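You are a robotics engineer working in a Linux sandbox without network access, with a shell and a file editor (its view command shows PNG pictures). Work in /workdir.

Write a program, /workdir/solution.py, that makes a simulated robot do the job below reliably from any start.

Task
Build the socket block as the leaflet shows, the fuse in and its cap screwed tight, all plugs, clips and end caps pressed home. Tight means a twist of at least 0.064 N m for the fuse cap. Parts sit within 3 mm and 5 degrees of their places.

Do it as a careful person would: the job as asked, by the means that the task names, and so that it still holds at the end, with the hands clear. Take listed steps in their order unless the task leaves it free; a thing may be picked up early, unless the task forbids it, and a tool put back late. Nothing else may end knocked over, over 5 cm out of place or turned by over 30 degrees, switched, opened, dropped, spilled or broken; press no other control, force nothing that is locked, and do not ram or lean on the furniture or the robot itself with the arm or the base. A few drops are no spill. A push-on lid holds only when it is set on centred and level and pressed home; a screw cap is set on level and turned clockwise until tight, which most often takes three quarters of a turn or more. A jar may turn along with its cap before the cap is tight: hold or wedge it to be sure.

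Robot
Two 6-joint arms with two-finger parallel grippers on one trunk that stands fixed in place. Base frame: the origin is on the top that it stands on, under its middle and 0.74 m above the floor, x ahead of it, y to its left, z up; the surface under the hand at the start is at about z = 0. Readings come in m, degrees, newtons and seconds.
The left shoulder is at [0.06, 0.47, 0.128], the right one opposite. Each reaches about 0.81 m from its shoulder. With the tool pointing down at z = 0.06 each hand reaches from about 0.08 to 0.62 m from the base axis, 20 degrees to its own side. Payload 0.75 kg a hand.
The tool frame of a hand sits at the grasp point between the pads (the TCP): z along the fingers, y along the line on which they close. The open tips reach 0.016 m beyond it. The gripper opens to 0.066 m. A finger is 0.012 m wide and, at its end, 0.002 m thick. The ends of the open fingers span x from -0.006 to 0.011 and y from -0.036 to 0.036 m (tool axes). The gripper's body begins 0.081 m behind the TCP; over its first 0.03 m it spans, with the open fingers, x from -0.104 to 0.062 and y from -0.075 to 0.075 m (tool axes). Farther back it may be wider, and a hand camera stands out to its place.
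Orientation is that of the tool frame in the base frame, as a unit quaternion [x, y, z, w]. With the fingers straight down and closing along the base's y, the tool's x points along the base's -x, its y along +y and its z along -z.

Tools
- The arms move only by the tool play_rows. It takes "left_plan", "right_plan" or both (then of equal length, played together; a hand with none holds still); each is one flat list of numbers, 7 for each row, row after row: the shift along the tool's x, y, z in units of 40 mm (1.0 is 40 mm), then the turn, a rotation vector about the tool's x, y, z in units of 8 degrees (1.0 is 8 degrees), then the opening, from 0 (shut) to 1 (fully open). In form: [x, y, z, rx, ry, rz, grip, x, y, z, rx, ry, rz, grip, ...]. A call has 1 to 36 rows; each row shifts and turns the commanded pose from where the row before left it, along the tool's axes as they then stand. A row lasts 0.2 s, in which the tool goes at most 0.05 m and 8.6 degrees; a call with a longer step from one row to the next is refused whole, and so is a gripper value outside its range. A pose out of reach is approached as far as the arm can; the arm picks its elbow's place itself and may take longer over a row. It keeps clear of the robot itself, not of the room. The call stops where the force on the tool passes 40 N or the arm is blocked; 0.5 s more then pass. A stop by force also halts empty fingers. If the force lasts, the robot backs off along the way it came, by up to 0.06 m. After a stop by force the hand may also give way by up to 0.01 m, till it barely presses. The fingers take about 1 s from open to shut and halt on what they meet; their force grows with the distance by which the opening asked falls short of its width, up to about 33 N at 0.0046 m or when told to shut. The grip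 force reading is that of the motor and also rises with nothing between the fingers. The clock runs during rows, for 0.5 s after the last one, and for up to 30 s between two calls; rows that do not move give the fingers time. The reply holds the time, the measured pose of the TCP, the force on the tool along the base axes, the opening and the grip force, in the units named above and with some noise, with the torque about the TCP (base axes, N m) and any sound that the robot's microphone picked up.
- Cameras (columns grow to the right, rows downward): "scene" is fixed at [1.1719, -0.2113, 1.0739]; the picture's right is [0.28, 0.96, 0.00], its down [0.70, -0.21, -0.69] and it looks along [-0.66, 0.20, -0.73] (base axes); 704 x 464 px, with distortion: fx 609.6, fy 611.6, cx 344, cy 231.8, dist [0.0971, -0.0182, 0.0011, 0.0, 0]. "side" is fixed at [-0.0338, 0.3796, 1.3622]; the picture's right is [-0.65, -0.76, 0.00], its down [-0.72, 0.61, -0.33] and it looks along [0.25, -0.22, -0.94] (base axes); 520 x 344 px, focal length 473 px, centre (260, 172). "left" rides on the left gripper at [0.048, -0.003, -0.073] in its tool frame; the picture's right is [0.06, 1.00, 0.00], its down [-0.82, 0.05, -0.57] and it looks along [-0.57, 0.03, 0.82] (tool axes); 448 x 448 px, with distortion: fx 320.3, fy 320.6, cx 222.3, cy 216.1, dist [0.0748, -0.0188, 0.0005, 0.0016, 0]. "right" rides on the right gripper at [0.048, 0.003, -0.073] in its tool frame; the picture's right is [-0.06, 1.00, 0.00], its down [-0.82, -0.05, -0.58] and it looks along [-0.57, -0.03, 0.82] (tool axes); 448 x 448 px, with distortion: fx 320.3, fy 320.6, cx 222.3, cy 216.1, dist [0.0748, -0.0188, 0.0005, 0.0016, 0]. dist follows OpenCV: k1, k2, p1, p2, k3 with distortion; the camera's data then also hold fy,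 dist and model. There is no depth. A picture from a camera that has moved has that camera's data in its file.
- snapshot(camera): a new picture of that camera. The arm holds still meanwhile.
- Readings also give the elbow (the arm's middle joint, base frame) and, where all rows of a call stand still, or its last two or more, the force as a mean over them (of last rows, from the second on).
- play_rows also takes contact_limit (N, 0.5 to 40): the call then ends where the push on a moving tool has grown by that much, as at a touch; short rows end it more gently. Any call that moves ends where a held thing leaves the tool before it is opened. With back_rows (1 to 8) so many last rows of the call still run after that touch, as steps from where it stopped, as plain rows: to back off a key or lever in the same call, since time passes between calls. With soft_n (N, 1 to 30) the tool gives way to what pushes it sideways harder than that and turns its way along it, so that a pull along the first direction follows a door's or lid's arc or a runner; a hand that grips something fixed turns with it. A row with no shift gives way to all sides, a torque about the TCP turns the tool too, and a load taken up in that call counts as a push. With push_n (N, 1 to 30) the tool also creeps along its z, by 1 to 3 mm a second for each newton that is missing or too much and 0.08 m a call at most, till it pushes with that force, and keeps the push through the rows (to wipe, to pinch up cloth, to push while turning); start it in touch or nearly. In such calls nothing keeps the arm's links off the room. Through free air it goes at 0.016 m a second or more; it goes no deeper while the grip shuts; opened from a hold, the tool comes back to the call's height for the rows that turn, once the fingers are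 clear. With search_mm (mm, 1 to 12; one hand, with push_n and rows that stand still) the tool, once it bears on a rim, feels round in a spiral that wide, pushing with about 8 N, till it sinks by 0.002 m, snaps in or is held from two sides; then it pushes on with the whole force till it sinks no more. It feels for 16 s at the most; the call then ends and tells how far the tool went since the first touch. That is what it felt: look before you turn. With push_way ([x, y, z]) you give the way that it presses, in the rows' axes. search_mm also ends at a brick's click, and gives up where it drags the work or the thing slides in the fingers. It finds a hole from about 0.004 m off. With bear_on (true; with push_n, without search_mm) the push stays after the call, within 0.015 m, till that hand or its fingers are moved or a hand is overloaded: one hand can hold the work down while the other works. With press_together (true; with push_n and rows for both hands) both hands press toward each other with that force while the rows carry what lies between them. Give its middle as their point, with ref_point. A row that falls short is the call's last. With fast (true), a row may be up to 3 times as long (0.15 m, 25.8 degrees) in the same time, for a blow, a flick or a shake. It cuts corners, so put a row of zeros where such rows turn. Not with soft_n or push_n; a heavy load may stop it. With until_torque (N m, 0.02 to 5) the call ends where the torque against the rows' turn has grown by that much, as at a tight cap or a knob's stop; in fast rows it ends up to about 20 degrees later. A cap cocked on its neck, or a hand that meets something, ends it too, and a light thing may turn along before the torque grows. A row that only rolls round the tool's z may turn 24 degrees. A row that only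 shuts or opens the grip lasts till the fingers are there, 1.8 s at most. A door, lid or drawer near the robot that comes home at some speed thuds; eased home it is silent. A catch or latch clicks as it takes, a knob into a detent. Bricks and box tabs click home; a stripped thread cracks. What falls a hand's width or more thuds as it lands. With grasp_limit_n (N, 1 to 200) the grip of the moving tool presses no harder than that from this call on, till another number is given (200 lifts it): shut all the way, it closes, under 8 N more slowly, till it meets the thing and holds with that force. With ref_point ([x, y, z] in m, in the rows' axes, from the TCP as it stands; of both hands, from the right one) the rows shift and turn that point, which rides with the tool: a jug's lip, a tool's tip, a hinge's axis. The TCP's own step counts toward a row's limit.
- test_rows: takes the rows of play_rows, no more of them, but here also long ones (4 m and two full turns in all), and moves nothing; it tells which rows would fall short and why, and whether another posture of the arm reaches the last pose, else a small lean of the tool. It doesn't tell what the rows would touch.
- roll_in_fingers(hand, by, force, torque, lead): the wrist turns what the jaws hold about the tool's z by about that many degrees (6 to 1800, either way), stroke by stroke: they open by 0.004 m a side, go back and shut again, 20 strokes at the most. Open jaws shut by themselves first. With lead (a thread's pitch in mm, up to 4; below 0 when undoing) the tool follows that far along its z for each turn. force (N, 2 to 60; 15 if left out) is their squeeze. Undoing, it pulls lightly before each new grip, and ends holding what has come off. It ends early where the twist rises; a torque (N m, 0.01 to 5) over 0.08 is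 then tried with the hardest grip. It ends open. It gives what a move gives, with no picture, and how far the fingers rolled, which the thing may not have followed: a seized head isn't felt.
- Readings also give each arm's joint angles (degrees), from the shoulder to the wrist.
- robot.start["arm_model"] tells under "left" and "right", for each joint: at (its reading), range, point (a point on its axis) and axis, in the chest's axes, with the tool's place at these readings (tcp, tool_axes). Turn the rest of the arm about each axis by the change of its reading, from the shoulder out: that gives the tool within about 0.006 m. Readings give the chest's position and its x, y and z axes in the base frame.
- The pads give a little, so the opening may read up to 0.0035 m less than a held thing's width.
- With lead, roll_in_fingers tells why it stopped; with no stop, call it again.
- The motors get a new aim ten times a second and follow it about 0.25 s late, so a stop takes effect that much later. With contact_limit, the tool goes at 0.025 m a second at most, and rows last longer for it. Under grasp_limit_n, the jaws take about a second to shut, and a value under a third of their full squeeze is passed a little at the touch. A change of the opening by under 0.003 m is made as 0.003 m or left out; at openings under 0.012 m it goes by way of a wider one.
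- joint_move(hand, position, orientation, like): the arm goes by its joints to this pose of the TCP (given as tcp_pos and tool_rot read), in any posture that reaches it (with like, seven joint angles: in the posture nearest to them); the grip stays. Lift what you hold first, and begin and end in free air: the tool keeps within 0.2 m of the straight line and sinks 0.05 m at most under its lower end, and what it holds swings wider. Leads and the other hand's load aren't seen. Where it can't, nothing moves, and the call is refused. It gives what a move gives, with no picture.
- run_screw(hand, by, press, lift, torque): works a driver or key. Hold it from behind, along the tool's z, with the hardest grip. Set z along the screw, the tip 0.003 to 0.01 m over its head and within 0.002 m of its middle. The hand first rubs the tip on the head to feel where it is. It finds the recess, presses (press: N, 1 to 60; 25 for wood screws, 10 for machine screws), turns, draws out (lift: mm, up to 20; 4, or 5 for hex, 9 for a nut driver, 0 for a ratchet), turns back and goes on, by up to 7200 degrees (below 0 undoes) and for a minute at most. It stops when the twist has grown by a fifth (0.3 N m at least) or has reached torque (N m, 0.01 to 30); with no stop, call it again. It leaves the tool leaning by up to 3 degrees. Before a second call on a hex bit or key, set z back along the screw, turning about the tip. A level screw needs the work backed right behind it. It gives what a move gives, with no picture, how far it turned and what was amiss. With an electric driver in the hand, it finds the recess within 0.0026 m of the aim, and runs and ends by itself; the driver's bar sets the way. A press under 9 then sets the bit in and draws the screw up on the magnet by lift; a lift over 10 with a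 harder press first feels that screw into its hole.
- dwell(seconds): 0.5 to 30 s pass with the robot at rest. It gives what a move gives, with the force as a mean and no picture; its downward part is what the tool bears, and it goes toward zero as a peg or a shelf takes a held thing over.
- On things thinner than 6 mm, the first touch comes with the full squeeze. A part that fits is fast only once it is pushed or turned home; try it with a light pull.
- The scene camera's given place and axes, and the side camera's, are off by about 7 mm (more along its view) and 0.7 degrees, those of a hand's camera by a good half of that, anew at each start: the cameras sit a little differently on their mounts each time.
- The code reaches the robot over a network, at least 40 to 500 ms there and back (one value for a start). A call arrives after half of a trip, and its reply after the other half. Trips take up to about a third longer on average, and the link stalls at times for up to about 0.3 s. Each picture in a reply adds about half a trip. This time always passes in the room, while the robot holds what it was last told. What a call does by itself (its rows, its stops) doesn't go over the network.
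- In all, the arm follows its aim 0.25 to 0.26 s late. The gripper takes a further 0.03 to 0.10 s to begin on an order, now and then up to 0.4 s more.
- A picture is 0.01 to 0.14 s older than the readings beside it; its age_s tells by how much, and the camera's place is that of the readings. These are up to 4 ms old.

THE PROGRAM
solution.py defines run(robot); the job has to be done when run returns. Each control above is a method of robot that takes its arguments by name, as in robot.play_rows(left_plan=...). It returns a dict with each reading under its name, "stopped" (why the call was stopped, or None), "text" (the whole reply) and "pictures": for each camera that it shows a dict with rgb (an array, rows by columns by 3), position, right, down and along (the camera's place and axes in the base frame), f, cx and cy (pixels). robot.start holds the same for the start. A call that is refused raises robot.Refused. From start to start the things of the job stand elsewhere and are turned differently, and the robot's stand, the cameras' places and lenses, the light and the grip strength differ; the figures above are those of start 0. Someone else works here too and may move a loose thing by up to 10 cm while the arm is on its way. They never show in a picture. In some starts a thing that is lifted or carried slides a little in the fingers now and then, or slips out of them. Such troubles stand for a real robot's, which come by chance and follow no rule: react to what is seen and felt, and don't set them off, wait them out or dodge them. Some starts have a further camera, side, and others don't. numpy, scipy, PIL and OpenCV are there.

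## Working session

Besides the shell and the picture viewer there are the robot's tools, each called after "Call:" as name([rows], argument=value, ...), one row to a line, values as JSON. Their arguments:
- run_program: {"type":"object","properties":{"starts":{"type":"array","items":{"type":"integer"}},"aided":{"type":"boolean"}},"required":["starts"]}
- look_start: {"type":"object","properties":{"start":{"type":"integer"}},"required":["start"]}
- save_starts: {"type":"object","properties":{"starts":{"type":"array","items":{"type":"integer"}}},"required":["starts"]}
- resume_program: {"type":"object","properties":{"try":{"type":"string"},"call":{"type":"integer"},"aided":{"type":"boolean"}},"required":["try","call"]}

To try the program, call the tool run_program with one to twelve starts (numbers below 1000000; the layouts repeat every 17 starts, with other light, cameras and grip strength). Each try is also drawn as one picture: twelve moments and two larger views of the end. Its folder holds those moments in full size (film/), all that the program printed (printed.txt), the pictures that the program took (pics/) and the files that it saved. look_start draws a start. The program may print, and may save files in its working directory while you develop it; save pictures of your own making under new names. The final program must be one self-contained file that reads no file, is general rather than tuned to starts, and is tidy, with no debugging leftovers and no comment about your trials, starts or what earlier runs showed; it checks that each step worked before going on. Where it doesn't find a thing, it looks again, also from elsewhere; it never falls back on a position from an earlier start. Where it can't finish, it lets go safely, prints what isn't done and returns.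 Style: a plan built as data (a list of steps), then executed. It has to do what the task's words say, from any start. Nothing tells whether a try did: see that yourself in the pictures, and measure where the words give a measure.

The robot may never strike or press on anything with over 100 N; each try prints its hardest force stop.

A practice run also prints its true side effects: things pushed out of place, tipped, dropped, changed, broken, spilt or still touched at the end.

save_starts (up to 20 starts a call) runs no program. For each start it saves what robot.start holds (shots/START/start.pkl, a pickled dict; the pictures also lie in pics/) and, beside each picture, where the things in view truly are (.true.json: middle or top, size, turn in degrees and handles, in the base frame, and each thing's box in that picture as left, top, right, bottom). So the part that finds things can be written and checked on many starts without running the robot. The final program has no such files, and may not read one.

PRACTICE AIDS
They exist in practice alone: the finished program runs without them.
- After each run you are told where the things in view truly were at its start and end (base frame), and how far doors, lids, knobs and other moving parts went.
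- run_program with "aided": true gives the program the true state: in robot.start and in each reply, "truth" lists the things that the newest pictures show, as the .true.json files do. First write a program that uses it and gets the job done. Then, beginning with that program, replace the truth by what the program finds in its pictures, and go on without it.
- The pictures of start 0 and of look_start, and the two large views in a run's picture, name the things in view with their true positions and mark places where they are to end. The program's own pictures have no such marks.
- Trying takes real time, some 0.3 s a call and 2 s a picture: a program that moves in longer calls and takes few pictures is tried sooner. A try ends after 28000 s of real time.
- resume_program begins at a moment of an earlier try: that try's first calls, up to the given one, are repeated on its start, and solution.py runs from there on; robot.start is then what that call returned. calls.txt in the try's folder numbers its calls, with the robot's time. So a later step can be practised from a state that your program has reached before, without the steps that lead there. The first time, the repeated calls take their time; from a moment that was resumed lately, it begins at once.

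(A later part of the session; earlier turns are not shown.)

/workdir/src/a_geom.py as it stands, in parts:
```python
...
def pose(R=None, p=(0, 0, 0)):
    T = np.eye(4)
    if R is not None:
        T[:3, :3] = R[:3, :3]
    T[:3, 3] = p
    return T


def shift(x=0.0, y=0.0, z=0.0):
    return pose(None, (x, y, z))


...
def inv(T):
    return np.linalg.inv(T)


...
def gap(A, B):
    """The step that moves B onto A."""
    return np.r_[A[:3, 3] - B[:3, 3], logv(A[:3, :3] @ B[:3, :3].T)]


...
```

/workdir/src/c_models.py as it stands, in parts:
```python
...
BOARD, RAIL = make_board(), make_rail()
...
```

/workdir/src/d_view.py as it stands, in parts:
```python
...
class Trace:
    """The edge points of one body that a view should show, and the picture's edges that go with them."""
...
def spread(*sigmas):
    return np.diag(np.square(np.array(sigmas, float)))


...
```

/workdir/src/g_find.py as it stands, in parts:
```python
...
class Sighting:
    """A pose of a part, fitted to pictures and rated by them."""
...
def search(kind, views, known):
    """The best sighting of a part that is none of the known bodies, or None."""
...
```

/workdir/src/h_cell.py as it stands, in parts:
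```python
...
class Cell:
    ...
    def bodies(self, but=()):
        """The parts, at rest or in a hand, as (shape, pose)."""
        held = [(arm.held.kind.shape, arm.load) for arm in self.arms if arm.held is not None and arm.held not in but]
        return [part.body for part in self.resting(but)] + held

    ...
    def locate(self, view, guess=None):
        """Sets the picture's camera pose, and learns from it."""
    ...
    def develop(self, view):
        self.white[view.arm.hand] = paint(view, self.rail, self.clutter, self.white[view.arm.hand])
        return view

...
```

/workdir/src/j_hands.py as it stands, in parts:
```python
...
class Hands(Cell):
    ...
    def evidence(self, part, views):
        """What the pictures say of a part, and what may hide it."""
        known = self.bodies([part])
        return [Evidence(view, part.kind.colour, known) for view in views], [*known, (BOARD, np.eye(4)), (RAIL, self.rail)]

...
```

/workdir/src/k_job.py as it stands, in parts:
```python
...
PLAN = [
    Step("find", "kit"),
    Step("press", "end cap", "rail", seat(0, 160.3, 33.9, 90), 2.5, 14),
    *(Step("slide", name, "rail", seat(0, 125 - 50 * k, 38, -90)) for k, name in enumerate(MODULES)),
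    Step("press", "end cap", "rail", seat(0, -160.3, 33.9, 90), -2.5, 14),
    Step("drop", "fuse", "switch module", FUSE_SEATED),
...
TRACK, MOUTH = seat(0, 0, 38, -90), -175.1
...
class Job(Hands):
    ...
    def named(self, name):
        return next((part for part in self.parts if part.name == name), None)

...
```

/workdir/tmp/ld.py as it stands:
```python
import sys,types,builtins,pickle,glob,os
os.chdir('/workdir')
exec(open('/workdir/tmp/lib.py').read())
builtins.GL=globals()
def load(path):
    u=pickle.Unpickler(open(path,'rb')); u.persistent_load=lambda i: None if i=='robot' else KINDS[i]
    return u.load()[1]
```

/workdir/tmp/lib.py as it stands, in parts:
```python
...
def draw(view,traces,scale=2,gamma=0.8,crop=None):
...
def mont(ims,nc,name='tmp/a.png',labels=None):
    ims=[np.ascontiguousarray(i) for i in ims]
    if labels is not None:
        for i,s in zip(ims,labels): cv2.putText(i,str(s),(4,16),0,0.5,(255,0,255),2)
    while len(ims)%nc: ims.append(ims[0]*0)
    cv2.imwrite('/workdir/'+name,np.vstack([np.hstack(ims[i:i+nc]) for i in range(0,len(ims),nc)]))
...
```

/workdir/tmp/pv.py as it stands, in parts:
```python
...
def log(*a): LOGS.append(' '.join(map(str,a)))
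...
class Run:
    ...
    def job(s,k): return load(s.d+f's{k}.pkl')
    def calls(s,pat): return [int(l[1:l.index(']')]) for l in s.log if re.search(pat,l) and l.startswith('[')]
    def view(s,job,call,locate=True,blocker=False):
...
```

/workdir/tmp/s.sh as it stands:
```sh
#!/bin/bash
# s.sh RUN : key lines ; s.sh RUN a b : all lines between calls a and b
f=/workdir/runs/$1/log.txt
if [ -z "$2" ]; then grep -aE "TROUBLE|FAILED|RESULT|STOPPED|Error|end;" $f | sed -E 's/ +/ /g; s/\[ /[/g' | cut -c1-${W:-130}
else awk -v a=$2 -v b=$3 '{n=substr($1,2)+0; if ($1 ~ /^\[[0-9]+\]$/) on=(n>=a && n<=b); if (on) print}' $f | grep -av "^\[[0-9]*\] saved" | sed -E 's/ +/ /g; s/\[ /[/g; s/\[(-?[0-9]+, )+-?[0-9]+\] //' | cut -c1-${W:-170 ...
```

```bash
cd /workdir && grep -a "regrasp\|TROUBLE\|=== step [1-7]" runs/027_start34/log.txt | sed -E 's/ +/ /g; s/\[ /[/g' | cut -c1-150;  W=150 tmp/s.sh 027_start34 726 734; W=150 tmp/s.sh 027_start34 977 1040 | grep -v "confirm\|inspect" | cut -c1-120 | head -30; cat > tmp/t9.py <<'E'
exec(open('/workdir/tmp/pv.py').read())
r=Run(sys.argv[1]); k=int(sys.argv[2]); job=r.job(k-1); part=job.named(PLAN[k+1].part)
ims=[]
for c in map(int,sys.argv[3:]):
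    c=max(x for x in r.pics if x<=c)
    v=r.view(job,c); print(c,v.node,gap(job.rail,np.eye(4)))
    ims.append(draw(v,[Trace(v,v.pose,RAIL,job.rail).search(3)],1.2,0.8))
mont(ims,3)
E
OMP_NUM_THREADS=1 python3 tmp/t9.py 027_start34 6 665 731 733 735 749 1000
```

```text
[116] === step 1 switch module t 256.5
[137] regrasp <fill 0.58 edges 0.73/233 q 2.04 lead 0> [0.25 -0. 0.74 0. 0.07 0. ] width 41.3 rail [-1.12 -0.2 -0.25] bend 79
[216] === step 2 white outlet t 419.2
[257] regrasp <fill 0.29 edges 0.48/228 q 1.24 lead 0> [0.11 0. 0.46 0. -0.03 -0. ] width 41.0 rail [-1.6 0.76 -0.2 ] bend 91
[333] === step 3 grey outlet t 618.0
[356] regrasp <fill 0.25 edges 0.51/229 q 1.26 lead 0> [1.37 -0. -0.59 -0. -0.07 -0. ] width 41.0 rail [-1.6 0.43 -0.28] bend 90
[426] === step 4 red outlet t 771.6
[473] regrasp <fill 0.62 edges 0.44/228 q 1.50 lead 0> [-0.02 0. -0.3 0. 0.37 0. ] width 41.0 rail [-1.58 0.7 -0.22] bend 91
[533] === step 5 charger module t 942.0
[555] regrasp <fill 0.57 edges 0.51/245 q 1.59 lead 0> [-0.56 0. 0.21 0. -0.05 -0. ] width 41.0 rail [-1.6 1.01 -0.26] bend 91
[616] === step 6 data module t 1066.4
[665] regrasp <fill 0.48 edges 0.50/244 q 1.47 lead 0> [0.35 -0. 0.74 -0. -0.19 0. ] width 41.0 rail [-1.6 1.05 -0.3 ] bend 91
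[727] TROUBLE Trouble("the data module does not go under the rail's lips") 
[749] regrasp <fill 0.50 edges 0.43/246 q 1.36 lead 0> [0.63 0. 1.01 0. 0.28 -0. ] width 41.0 rail [-1.35 1.2 -0.19] bend 91
[808] TROUBLE Trouble("the data module does not go under the rail's lips") 
[832] regrasp <fill 0.49 edges 0.48/247 q 1.46 lead 0> [0.34 0. 1.65 0. 0.26 -0. ] width 41.0 rail [-1.28 1.19 -0.19] bend 91
[889] TROUBLE Trouble("the data module does not go under the rail's lips") 
[913] regrasp <fill 0.50 edges 0.47/246 q 1.44 lead 0> [0.56 0. 1.28 0. 0.14 0. ] width 41.0 rail [-1.35 1.12 -0.2 ] bend 91
[977] TROUBLE Trouble("the data module does not go under the rail's lips") 
[1000] regrasp <fill 0.50 edges 0.54/245 q 1.57 lead 0> [-0.02 -0. 1.21 0. 0.19 0. ] width 41.0 rail [-1.11 1.19 -0.16] bend 91
[1062] === step 7 end cap t 1673.0
[1416] === step 10 clip t 2453.2
[1482] TROUBLE Trouble('the clip is not in its place') 
[1552] === step 11 clip t 2750.3
[1631] === step 12 outlet tester t 2905.8
[1679] === step 13 plug timer t 3013.8
[1763] === step 14 phone charger t 3195.7
[1845] === step 15 purple stick t 3372.9
[1902] === step 16 pink stick t 3509.9
[1975] === step 17 teal stick t 3635.5
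[2053] === step 18 white stick t 3794.8
[727] TROUBLE Trouble("the data module does not go under the rail's lips") 
[733] confirm data module [-0.35 -0.49 0.2 0.11 -0.33 0.13] <fill 0.71 edges 0.83/297 q 2.37 lead 20>
[733] plan data module 1.2 [('pick', 'right', 0), ('fit', 'right', 0)]
[977] TROUBLE Trouble("the data module does not go under the rail's lips") 
[983] plan data module 1.2 [('pick', 'right', 0), ('fit', 'right', 0)]
[985] before grasp data module [-0.03 0.12 0.73 0.36 -0.07 -0.16] <fill 0.59 edges 0.58/192 q 1.75 lead 0> <cam 0.82/333
[987] at grasp data module [0.08 -0.4 0.42 -0.12 -0.04 -0.26] sweep 7.0 width 56.0
[988] closed 41.0 of 41.6 [0.21 -0.32 1.24 -0.21 0.03 -0.27]
[990] plan data module 1.2 [('fit', 'right', 0)]
[996] lowered data module [-0.16 0.37 0.92 0.2 -0.25 0.12]
[1000] regrasp <fill 0.50 edges 0.54/245 q 1.57 lead 0> [-0.02 -0. 1.21 0. 0.19 0. ] width 41.0 rail [-1.11 1.19 -0.16] 
[1005] on pad 0.0 [0.39 -2.96 0.09 0.26 -0.18 -0.02]
[1006] slide to -169.1 0.0 0.5 [1.37 -5.59 0.19 -0.65 0.16 0.33] [-9.4, -19.4, 7.6]
[1007] slide to -179.1 1.4 0.5 [0.08 -0.17 0. 0. -0.11 0.14] [6.3, 10.3, 1.3]
[1013] on pad -0.4 [-0.2 -2.87 0.09 0.17 -0.1 0.3 ]
[1014] slide to -169.1 -0.4 0.5 [0.77 -5.41 0.38 -0.66 0.32 0.58] [-9.3, -18.0, 5.6]
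[1015] slide to -179.1 0.3 0.5 [0.15 -1.15 0.14 -0.06 -0.36 0.14] [6.0, 9.1, -0.9]
[1018] on pad -0.8 [0.2 -2.44 0.01 0.19 -0.28 -0.18]
[1019] slide to -169.1 -0.8 0.5 [1.01 -5.5 0.42 -0.89 0.22 0.08] [-8.9, -19.7, 4.2]
[1020] slide to -179.1 0.2 0.5 [2.07 -0.16 0.12 0.01 -0.27 -0.19] [6.4, 10.3, -0.8]
[1024] on pad -1.0 [0.28 -1.78 0.08 0.17 0.05 0.13]
[1025] slide to -169.1 -1.0 0.5 [2.34 -5.09 0.36 -1.13 0.13 0.55] [-8.6, -19.7, 4.3]
[1026] slide to -179.1 1.3 0.5 [0.51 0.15 0.04 -0.15 -0.28 -0.03] [6.1, 9.9, -0.3]
[1028] on pad -1.0 [-1.49 -3.1 0.19 0.09 0.13 -0.18]
[1029] slide to -169.1 -1.0 0.5 [0.53 -5.22 0.64 -1.05 0.36 0.07] [-8.9, -19.0, 3.7]
[1030] slide to -179.1 -0.6 0.5 [0.38 -3.15 0.44 -0.49 0.19 -0.2 ] [6.4, 9.1, -2.8]
[1033] on pad -0.8 [-1.47 -4.4 0.1 0.01 0.05 -0.1 ]
[1034] slide to -169.1 -0.8 0.5 [0.31 -5.01 0.41 -0.9 0.38 0.57] [-10.6, -18.6, 5.6]
[1035] slide to -179.1 -0.6 0.5 [1.31 -1.89 0.1 0.01 -0.1 -0.18] [6.9, 9.4, -0.6]
[1037] on pad 1.2 [1.79 -1.67 0.3 0.09 -0.03 0.13]
[1038] slide to -169.1 1.2 0.5 [0.71 -5.07 0.33 -0.89 0.06 0.56] [-8.7, -20.6, 6.2]
[1039] slide to -179.1 1.9 0.5 [-0.58 -0.98 0.13 -0.16 -0.11 0.13] [6.2, 9.9, -0.3]
664 <cam 0.49/344 ok> [-0.76  1.16  0.    0.    0.   -0.2 ]
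731 <cam 0.64/428 ok> [-1.6   1.04  0.    0.    0.   -0.31]
733 <cam 0.82/538 ok> [-0.45  1.17  0.    0.    0.   -0.06]
735 <cam 0.68/428 ok> [-0.83  1.35  0.    0.    0.   -0.04]
748 <cam 0.52/344 ok> [-0.83  1.35  0.    0.    0.   -0.04]
999 <cam 0.55/346 ok> [-1.    0.32  0.    0.    0.   -0.12]
```

View /workdir/tmp/a.png

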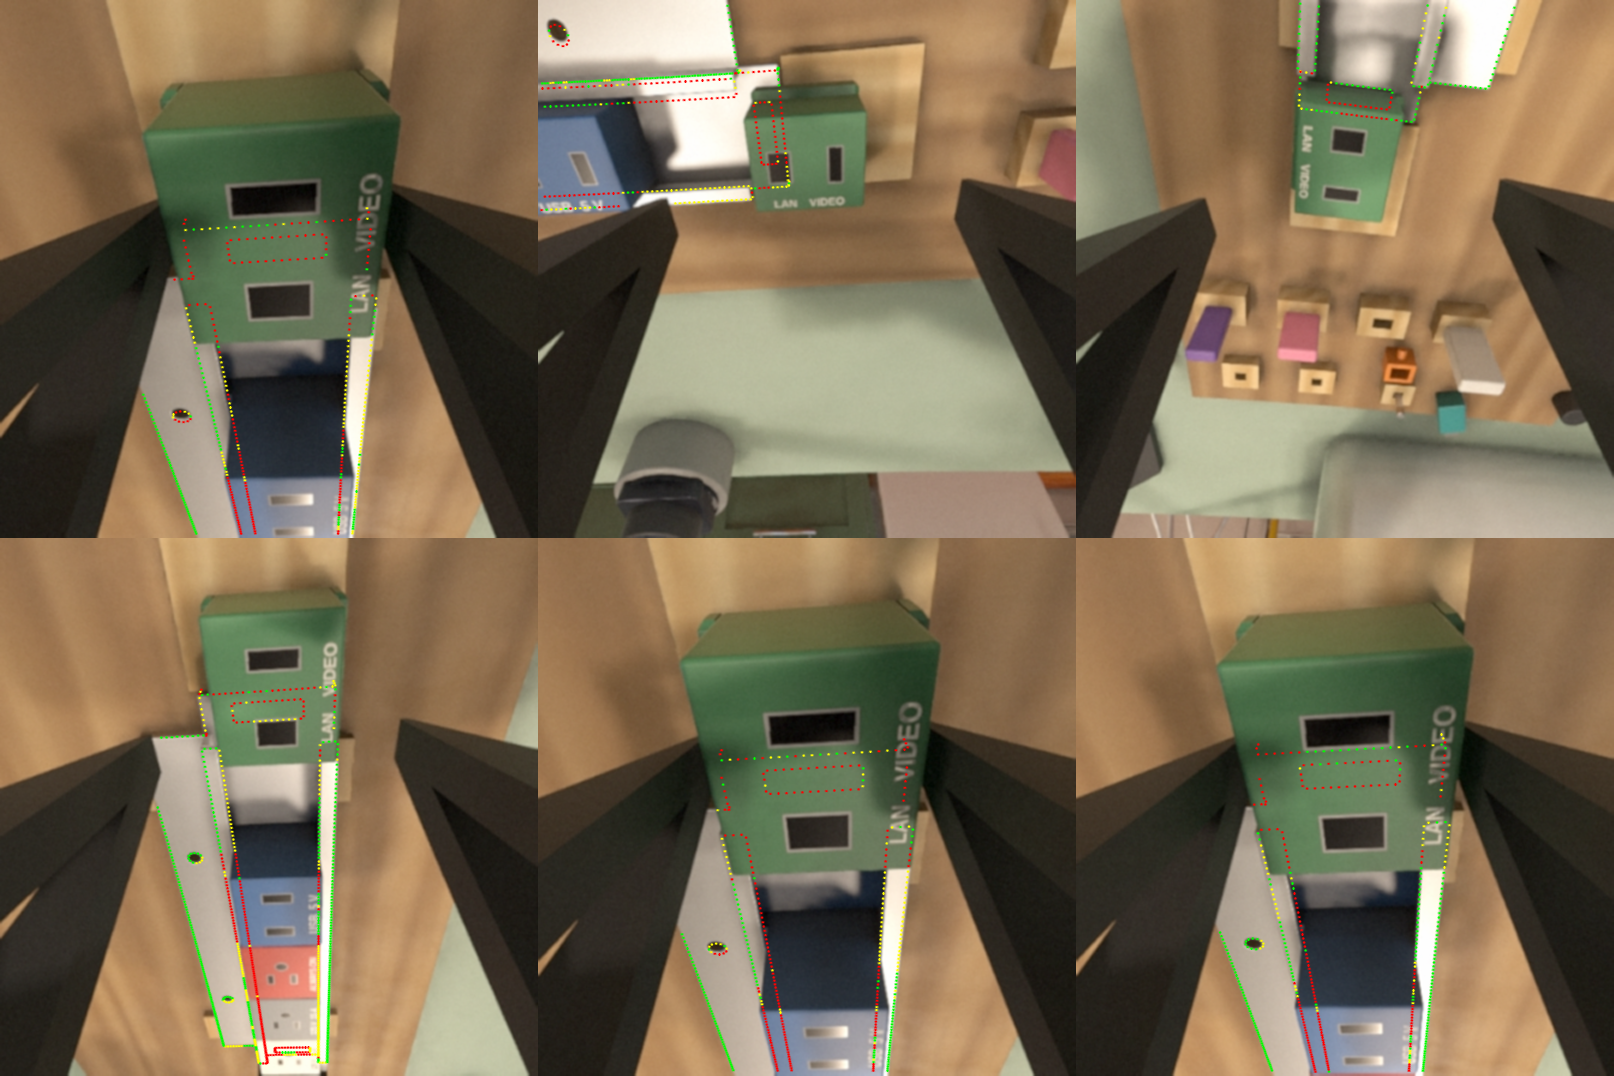

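```bash
cd /workdir && cat > tmp/th.py <<'E'
import sys,glob,re
import numpy as np
def vec(s): return [np.array(x.split(),float) for x in re.findall(r'\[([-\d\. e]+)\]',s)]
for f in sorted(sum((glob.glob(f'/workdir/runs/{r}_*/log.txt') for r in sys.argv[1:]),[])):
    s=f.split('start')[1].split('/')[0]; out=[]; cur=None; hand='?'
    for l in open(f,errors='ignore'):
        body=l.split('] ',1)[-1]
        if body.startswith('plan'): hand=(re.findall(r"'fit', '(\w)\w+', (\d+)",body) or [('?','')])[0]
        if body.startswith('regrasp'):
            cur=[''.join(hand),float(re.search(r'edges (\S+)/',body)[1]),0,None,vec(body)[1],body.split()[-1]]; out.append(cur)
        if body.startswith('  on pad'): cur[2]+=1; cur[3]=vec(body)[0]
    print(s,' | '.join(f"{c[0]} e{c[1]:.2f} n{c[2]} x{c[3][0]:+.1f} z{c[3][2]:+.1f}" for c in out if c[3] is not None))
E
python3 tmp/th.py 027 025 024; sed -n 8,50p src/c_models.py
```

```text
1 r15 e0.54 n4 x+1.5 z-0.0 | r0 e0.66 n1 x+0.1 z+0.1 | r0 e0.55 n3 x+1.2 z+0.4 | r0 e0.73 n7 x-0.1 z-0.1 | r0 e0.70 n5 x-0.3 z+0.2 | r0 e0.66 n4 x+0.5 z+0.2
12 r0 e0.63 n7 x+1.7 z+0.1 | r0 e0.68 n3 x+1.7 z+0.2 | r0 e0.56 n4 x+1.4 z-0.3 | r0 e0.57 n4 x+0.6 z-0.2 | r0 e0.59 n2 x+0.3 z-0.2 | r0 e0.61 n3 x+1.0 z-0.1
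14 r15 e0.83 n5 x-0.5 z+0.1 | r0 e0.67 n10 x-1.8 z-0.0 | r0 e0.64 n6 x+1.7 z-0.1 | r0 e0.45 n10 x+1.8 z-0.2 | r0 e0.51 n10 x+2.7 z-0.2 | r15 e0.68 n1 x+1.0 z+0.0 | r0 e0.53 n8 x+1.1 z-0.0 | r0 e0.53 n10 x-0.9 z-0.2 | r0 e0.54 n7 x+1.4 z-0.0
15 r15 e0.79 n1 x+0.2 z+0.2 | r0 e0.75 n1 x+0.8 z+0.2 | r0 e0.69 n10 x-1.6 z+0.1 | r0 e0.68 n10 x-0.7 z-0.2 | r0 e0.68 n6 x+2.6 z-0.1 | r0 e0.64 n8 x+1.6 z-0.0 | r0 e0.74 n1 x+0.4 z-0.2 | r0 e0.63 n10 x+1.5 z-0.1 | r0 e0.63 n10 x-0.5 z-0.1 | r0 e0.62 n9 x+1.4 z-0.0
2 r0 e0.63 n3 x+1.8 z-0.2 | r0 e0.69 n10 x+0.5 z-0.1 | r0 e0.70 n10 x-0.2 z-0.1 | r0 e0.68 n6 x+1.4 z+0.1 | r0 e0.59 n6 x+1.1 z-0.0 | r0 e0.53 n10 x-1.6 z-0.4 | r0 e0.58 n10 x+1.4 z-0.4 | r0 e0.60 n10 x-1.4 z+0.2 | r0 e0.60 n10 x-2.4 z-0.3 | r0 e0.60 n10 x+1.5 z-0.1 | r4 e0.66 n10 x-1.7 z-0.1 | r6 e0.69 n9 x+2.2 z-0.3 | r0 e0.61 n10 x+0.7 z-0.0 | r0 e0.65 n10 x+1.8 z-0.1
4 r0 e0.68 n1 x+0.5 z+0.2 | r0 e0.68 n4 x+1.3 z-0.4 | r0 e0.41 n8 x+2.0 z-0.1 | r0 e0.52 n7 x+1.8 z-0.5 | r0 e0.59 n3 x+1.4 z-0.1 | r0 e0.53 n7 x+1.7 z-0.4
6 r0 e0.68 n1 x+0.8 z+0.1 | r0 e0.72 n8 x+1.1 z-0.0 | r15 e0.75 n4 x+0.3 z-0.2 | r0 e0.64 n5 x+0.9 z+0.1 | r0 e0.66 n3 x+1.2 z-0.1 | r0 e0.65 n1 x-0.7 z+0.0
9 r15 e0.72 n6 x-1.7 z+0.2 | r0 e0.66 n3 x-0.5 z+0.1 | r0 e0.69 n1 x-0.5 z+0.0 | r0 e0.67 n2 x-0.1 z-0.2 | r0 e0.65 n1 x+0.1 z+0.1 | r0 e0.62 n1 x-0.5 z+0.1
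17 
18 
19 r0 e0.59 n1 x+0.7 z-0.2 | r0 e0.67 n7 x+1.6 z+0.1 | r0 e0.62 n3 x+1.0 z-0.3 | r0 e0.56 n9 x+1.9 z-0.3 | r0 e0.55 n3 x+0.9 z-0.3 | r0 e0.52 n4 x+1.4 z-0.1
20 
21 
22 
23 
24 
25 r0 e0.65 n1 x-0.0 z+0.0 | r0 e0.66 n2 x+0.5 z+0.0 | r0 e0.58 n1 x+0.6 z-0.0 | r0 e0.53 n3 x+0.6 z-0.4 | r0 e0.56 n1 x-0.1 z-0.0 | r0 e0.52 n1 x-0.6 z-0.1
26 
27 
28 
29 r0 e0.61 n1 x+0.0 z+0.0 | r0 e0.55 n2 x-0.7 z+0.2 | r0 e0.52 n1 x+0.2 z+0.1 | r0 e0.46 n1 x+0.3 z-0.2 | r0 e0.58 n1 x+0.4 z+0.2 | r0 e0.50 n1 x+0.3 z-0.2
30 r0 e0.60 n10 x+2.5 z-0.2 | r0 e0.65 n10 x+1.8 z-0.1 | r0 e0.60 n8 x+2.1 z-0.0 | r15 e0.62 n3 x+1.8 z+0.1 | r0 e0.48 n10 x+1.6 z-0.1 | r0 e0.54 n10 x-1.6 z-0.3 | r0 e0.55 n8 x+1.7 z-0.4 | r0 e0.61 n1 x+0.0 z-0.3 | r0 e0.46 n7 x+2.3 z-0.0
31 r15 e0.80 n1 x+0.3 z+0.1 | r0 e0.65 n3 x+1.3 z-0.4 | r0 e0.70 n10 x+2.2 z+0.0 | r0 e0.69 n8 x+2.4 z+0.3 | r0 e0.62 n10 x+0.6 z-0.6 | r0 e0.61 n10 x+0.2 z-0.5 | r0 e0.63 n7 x+1.5 z-0.6 | r0 e0.64 n6 x+1.5 z-0.3
32 r30 e0.70 n1 x+0.5 z+0.1 | r0 e0.71 n5 x+1.4 z-0.1 | r0 e0.68 n1 x-0.3 z-0.0 | r0 e0.63 n1 x+0.2 z-0.2 | r0 e0.70 n1 x+0.5 z+0.1 | r0 e0.59 n3 x+1.4 z+0.2
33 r15 e0.85 n5 x+1.0 z-0.0 | r0 e0.53 n4 x+0.7 z-0.0 | r0 e0.54 n4 x+2.1 z+0.1 | r0 e0.51 n5 x+1.8 z+0.2 | r0 e0.53 n8 x+1.8 z-0.4 | r0 e0.52 n8 x+0.9 z-0.6
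34 r15 e0.73 n6 x+1.9 z-0.3 | r0 e0.48 n7 x+2.1 z+0.0 | r0 e0.51 n6 x+1.9 z-0.3 | r0 e0.44 n8 x+1.8 z-0.0 | r0 e0.51 n9 x+1.6 z-0.2 | r0 e0.50 n10 x-1.4 z-0.2 | r0 e0.43 n10 x-0.6 z-0.3 | r0 e0.48 n10 x-1.7 z-0.4 | r0 e0.47 n10 x-2.0 z-0.2 | r0 e0.54 n9 x+1.4 z-0.0
35 r15 e0.60 n2 x+0.5 z+0.1 | r0 e0.53 n1 x-0.3 z+0.2 | r0 e0.46 n1 x+1.1 z+0.2 | r0 e0.52 n1 x+0.2 z+0.1 | r0 e0.54 n1 x+0.6 z+0.1 | r0 e0.48 n1 x-0.2 z+0.3
36 r0 e0.50 n2 x+1.0 z-0.4 | r0 e0.62 n8 x+2.2 z-0.3 | r0 e0.65 n2 x+0.6 z-0.1 | r0 e0.51 n4 x+0.9 z+0.1 | r0 e0.58 n6 x+1.4 z-0.1 | r0 e0.62 n2 x+0.6 z-0.1


def make_board():
    board = Shape(2.5).box((-109.7, -419.5, 0), (209.4, 419.5, BOARD_TOP), weight=0.6, foot=0)
    board.box((-31.9, -234.9, BOARD_TOP), (31.9, -170.2, FLOOR), foot=0)
    board.box((-31.9, 170, BOARD_TOP), (31.9, 181.9, 16.1), foot=0)
    for x, y in itertools.product((-40.1, 60.9), (-142.9, 107.1)):
        board.box((x, y, BOARD_TOP), (x + 10, y + 35.8, 16.1), foot=0)
    holders = (((-65, -5), -375, 13.9, 13.9, 20.2, 4.3, 4.3), ((60,), -375, 11.9, 11.9, 26.2, 3.9, 3.9),
               ((-75, -20, 35, 90), -300, 16.9, 12.9, 26.2, 6.9, 4.6), ((-55, 40), 265, 25.9, 14, 20.2, 15.8, 4.8),
               ((-60, 25, 110), 355, 23, 23, 33.2, 9.5, 9.5))
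    for xs, y, half_x, half_y, top, hole_x, hole_y in holders:
        for x in xs:
            board.box((x - half_x, y - half_y, BOARD_TOP), (x + half_x, y + half_y, top), foot=0)
            board.rect(x - hole_x, x + hole_x, y - hole_y, y + hole_y, top)
    return board.done()


def make_rail():
    rail = Shape(2.5).box((-28.8, -168.9, BOARD_TOP), (28.8, 168.9, FLOOR), foot=0)
    rail.box((28.8, -150.4, BOARD_TOP), (60.1, 150.4, FLOOR + 0.2), foot=0)
    for side in (-1, 1):
        lip, wall = sorted((21.4 * side, 28.8 * side)), sorted((25.8 * side, 28.8 * side))
        rail.rect(*lip, -150.4, 150.4, 31.5).block((lip[0], -150.4, 28.5), (lip[1], 150.4, 31.5))
        rail.block((wall[0], -150.4, BOARD_TOP), (wall[1], 150.4, 31.5))
        rail.rect(-15.5, 15.5, 160 * side - 4.4, 160 * side + 4.4, FLOOR)
        rail.circle(47, 75 * side, FLOOR + 0.2, 3.9)
    return rail.done()


BOARD, RAIL = make_board(), make_rail()
TABLE = Solid(corners((-368, -658, -1), (420, 566, 0)))


@functools.lru_cache(maxsize=None)
def make_gripper(width, sweep=0.0):
    """The fingers, the body, the camera and the wrist in the tool's frame; the fingers may open by sweep a side."""
    solids = []
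    for side in (-1, 1):
        for z0, z1 in ((16, -14), (-14, -81)):
            solids.append(Solid([(x0 + (x1 - x0) * f, side * (width / 2 + (y0 + (y1 - y0) * f)), z)
                                 for x0, x1 in ((-2.5, -38), (8.3, 27.5)) for y0, y1 in ((0, 0), (2.2 + sweep, 42 + sweep))
                                 for z in (z0, z1) for f in [(16 - z) / 97]]))
```

```bash
cd /workdir && cat > tmp/t10.py <<'E'
exec(open('/workdir/tmp/pv.py').read())
def vec(s): return [np.array(x.split(),float) for x in re.findall(r'\[([-\d\. e]+)\]',s)]
ims=[]
for name in sys.argv[1:]:
    r=Run(name); ys=[vec(l.split('] ',1)[1])[0] for l in r.log if re.search(r'inspect 1 \w+ (module|outlet) ',l) and 'tester' not in l]
    rails=[vec(l.split('] ',1)[1])[1] for l in r.log if 'regrasp' in l]
    print(name,'inspect',np.median(ys,0),'rail',np.median(rails,0))
    c=r.calls('regrasp')[2]; k=[int(l.split()[3]) for l in r.log if '=== step' in l and int(l[1:l.index(']')])<c][-1]
    job=r.job(k-1); part=job.named(PLAN[k+1].part); part.T=None; arm=job.arms[1]
    v=r.view(job,c-1,False); arm.held=part
    tool=arm.tool; P=job.rail@shift(y=MOUTH-9)@TRACK; part.grasp=inv(P)@tool
    job.develop(job.locate(v))
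    f=Sighting(part.kind,P,*job.evidence(part,[v]),(8,5,3,2),spread(2,2,0.1,0.1,0.1,2))
    g=Sighting(part.kind,f.T,*job.evidence(part,[v]),(8,5,3,2),spread(2,2,2,1,1,2))
    print('   ',f,gap(f.T,P),g,gap(g.T,P),'in tool',(inv(v.pose@inv(arm.mount))@g.T)[:3,3],'rail',gap(job.rail,np.eye(4))[[0,1,5]])
    ims.append(draw(v,[Trace(v,v.pose,part.kind.shape,f.T).search(3),Trace(v,v.pose,RAIL,job.rail,job.bodies()).search(3),Trace(v,v.pose,BOARD,np.eye(4),job.bodies()+[(RAIL,job.rail)]).search(3)],1.2,0.7))
mont(ims[:3],3)
E
OMP_NUM_THREADS=1 python3 tmp/t10.py 027_start{34,29,30,31,32,33,35,36} 2>&1 | sed -E 's/ +/ /g'
```

```text
027_start34 inspect [-0.18 -0.01 0.69 -0.06 0.14 0.04] rail [-1.47 1.03 -0.21]
 <fill 0.27 edges 0.52/231 q 1.30 lead 0> [-0.38 -1.16 -0.04 0. 0.01 0.84] <fill 0.30 edges 0.71/212 q 1.72 lead 0> [-0.4 -0.79 -1.3 -0.14 0.16 -0.09] in tool [ 4.76 0.15 19.66] rail [-1.17 0.91 -0.13]
027_start29 inspect [-0.08 0.07 -0.04 0.09 0.08 -0.04] rail [-1.6 0.53 -0.04]
 <fill 0.26 edges 0.35/223 q 0.97 lead 0> [ 0.8 -0.44 0.01 -0.01 -0.01 0.84] <fill 0.29 edges 0.69/205 q 1.67 lead 0> [ 1.99 -0.93 -1.65 -0.7 0.03 -0.25] in tool [ 2.73 0.28 18.5 ] rail [-1.6 0.94 -0.11]
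027_start30 inspect [-0.66 0.08 0.33 -0.11 0.1 0.06] rail [-1.41 0.85 -0.11]
 <fill 0.24 edges 0.43/230 q 1.11 lead 0> [ 0.01 0.66 -0.06 -0.01 0. -0.19] <fill 0.25 edges 0.43/219 q 1.11 lead 0> [-0.14 0.73 -0.36 -0.02 0.49 -0.06] in tool [ 1.77 -2.19 18.2 ] rail [-0.93 0.75 -0.16]
027_start31 inspect [0.09 0.06 0.32 0.07 0.59 0.12] rail [-0.24 0.66 -0.23]
 <fill -0.11 edges 0.67/209 q 1.23 lead 0> [-0.15 1.43 -0.06 0.02 -0. -0.23] <fill -0.10 edges 0.72/193 q 1.34 lead 0> [-0.13 1.86 -0.52 -0.34 -0.1 -0.3 ] in tool [ 3.7 0.17 19.54] rail [-0.27 0.51 -0.39]
027_start32 inspect [ 0.24 0.02 0.39 -0.11 0.04 -0.02] rail [-1.25 0.53 -0.23]
 <fill 0.25 edges 0.63/210 q 1.52 lead 0> [ 0.78 0.28 -0.05 -0.05 0. -0.01] <fill 0.27 edges 0.72/194 q 1.71 lead 0> [ 0.8 0.47 -0.92 -0.37 0.01 -0.24] in tool [ 3.24 0.17 19.36] rail [-0.83 0.56 -0.39]
027_start33 inspect [-0.53 0.01 0.7 -0.18 0.22 0.04] rail [-1.31 0.51 -0.14]
 <fill 0.06 edges 0.54/222 q 1.15 lead 0> [-0.72 -0.52 -0.04 -0.04 0. 1.35] <fill 0.09 edges 0.70/204 q 1.49 lead 0> [-0.81 -0.05 -1.34 -0.18 0.26 0.65] in tool [ 3.04 0.44 18.68] rail [-1.06 0.04 -0.09]
027_start35 inspect [-0.44 0.03 0.25 0.11 0.23 -0.07] rail [-1.6 0.71 -0.09]
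 <fill 0.32 edges 0.49/215 q 1.29 lead 0> [-0.82 -1.13 -0.02 -0.01 -0. 0.32] <fill 0.33 edges 0.69/199 q 1.71 lead 0> [-0.85 -1.23 -1.58 -1.25 0.16 -0.42] in tool [ 1.08 -0.1 21.13] rail [-1.48 0.76 -0.19]
027_start36 inspect [-0.26 0.04 0.18 -0.08 0.21 -0.01] rail [-1.54 0.47 -0.11]
 <fill 0.11 edges 0.63/211 q 1.37 lead 0> [-0.5 -0.38 -0.04 -0.05 -0. 0.3 ] <fill 0.12 edges 0.74/196 q 1.60 lead 0> [-0.52 -0.03 -1.02 -0.18 0.09 -0.2 ] in tool [ 3.04 0.06 24.59] rail [-1.6 0.93 -0.16]
```

View /workdir/tmp/a.png

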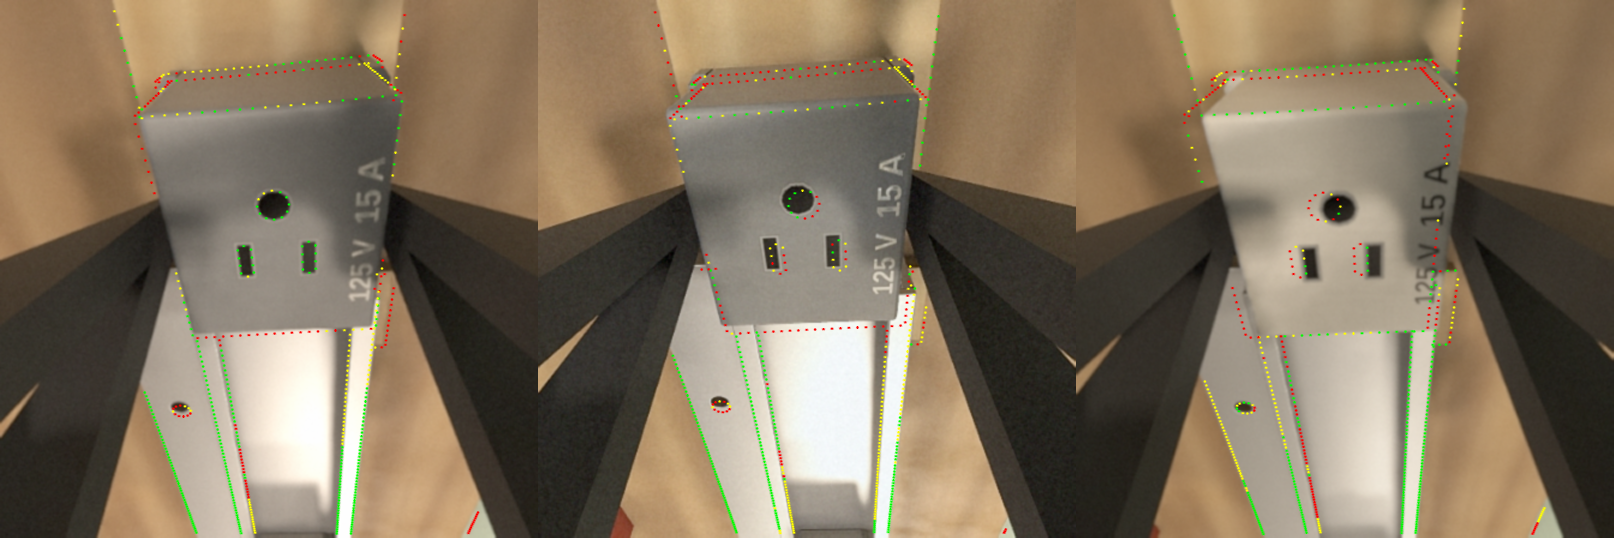

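```bash
cd /workdir; ls; ls src tmp runs | head -150; wc -l src/*
```

```text
old
pics
runs
shots
solution.py
src
start0
tmp
runs:
002_start0
003_start0
004_start0
005_start0
006_start0
007_start1
008_start2
009_start0
010_start0
010_start1
010_start2
010_start3
010_start4
010_start5
011_start10
011_start11
011_start12
011_start13
011_start14
011_start15
011_start16
011_start6
011_start7
011_start8
011_start9
012_start3
013_start3
014_start3
015_start3
016_start3
017_start3
018_start3
018_start7
019_start3
020_start3
021_start0
021_start10
021_start13
021_start3
021_start6
021_start7
022_start6
023_start10
023_start7
024_start1
024_start12
024_start14
024_start15
024_start2
024_start4
024_start6
024_start9
025_start17
025_start18
025_start19
025_start20
025_start21
025_start22
025_start23
025_start24
025_start25
025_start26
025_start27
025_start28
026_start0
026_start12
026_start15
026_start3
026_start5
026_start9
027_start29
027_start30
027_start31
027_start32
027_start33
027_start34
027_start35
027_start36

src:
a_geom.py
b_shape.py
c_models.py
d_view.py
e_calib.py
f_arm.py
g_find.py
h_cell.py
i_grasp.py
j_hands.py
k_job.py

tmp:
a.png
all.txt
b.png
ba0.py
base.py
board.pkl
board.py
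board2.pkl
build.py
c.png
c1.py
colours.txt
cover.py
data.py
dev.py
e1.py
e2.py
e3.py
e30.py
e31.py
e4.py
ed.py
en.py
err.pkl
err.py
err2.py
err3.py
err4.py
fingers.py
fu.py
fu2.py
keep.py
ld.py
lib.py
m.py
m0.png
m1.png
m2.png
m3.png
mc.py
mc1.txt
mc2.txt
mc_10_299.pkl
mc_11_309.pkl
mc_11_310.pkl
mc_12_361.pkl
mc_12_365.pkl
mc_15_409.pkl
mc_16_465.pkl
mc_16_474.pkl
mc_3_83.pkl
mc_3_89.pkl
mc_4_142.pkl
mc_4_152.pkl
mc_4_153.pkl
mc_7_201.pkl
   184 src/a_geom.py
   159 src/b_shape.py
   204 src/c_models.py
   233 src/d_view.py
   112 src/e_calib.py
   226 src/f_arm.py
   383 src/g_find.py
   236 src/h_cell.py
   257 src/i_grasp.py
   321 src/j_hands.py
   527 src/k_job.py
  2842 total
```

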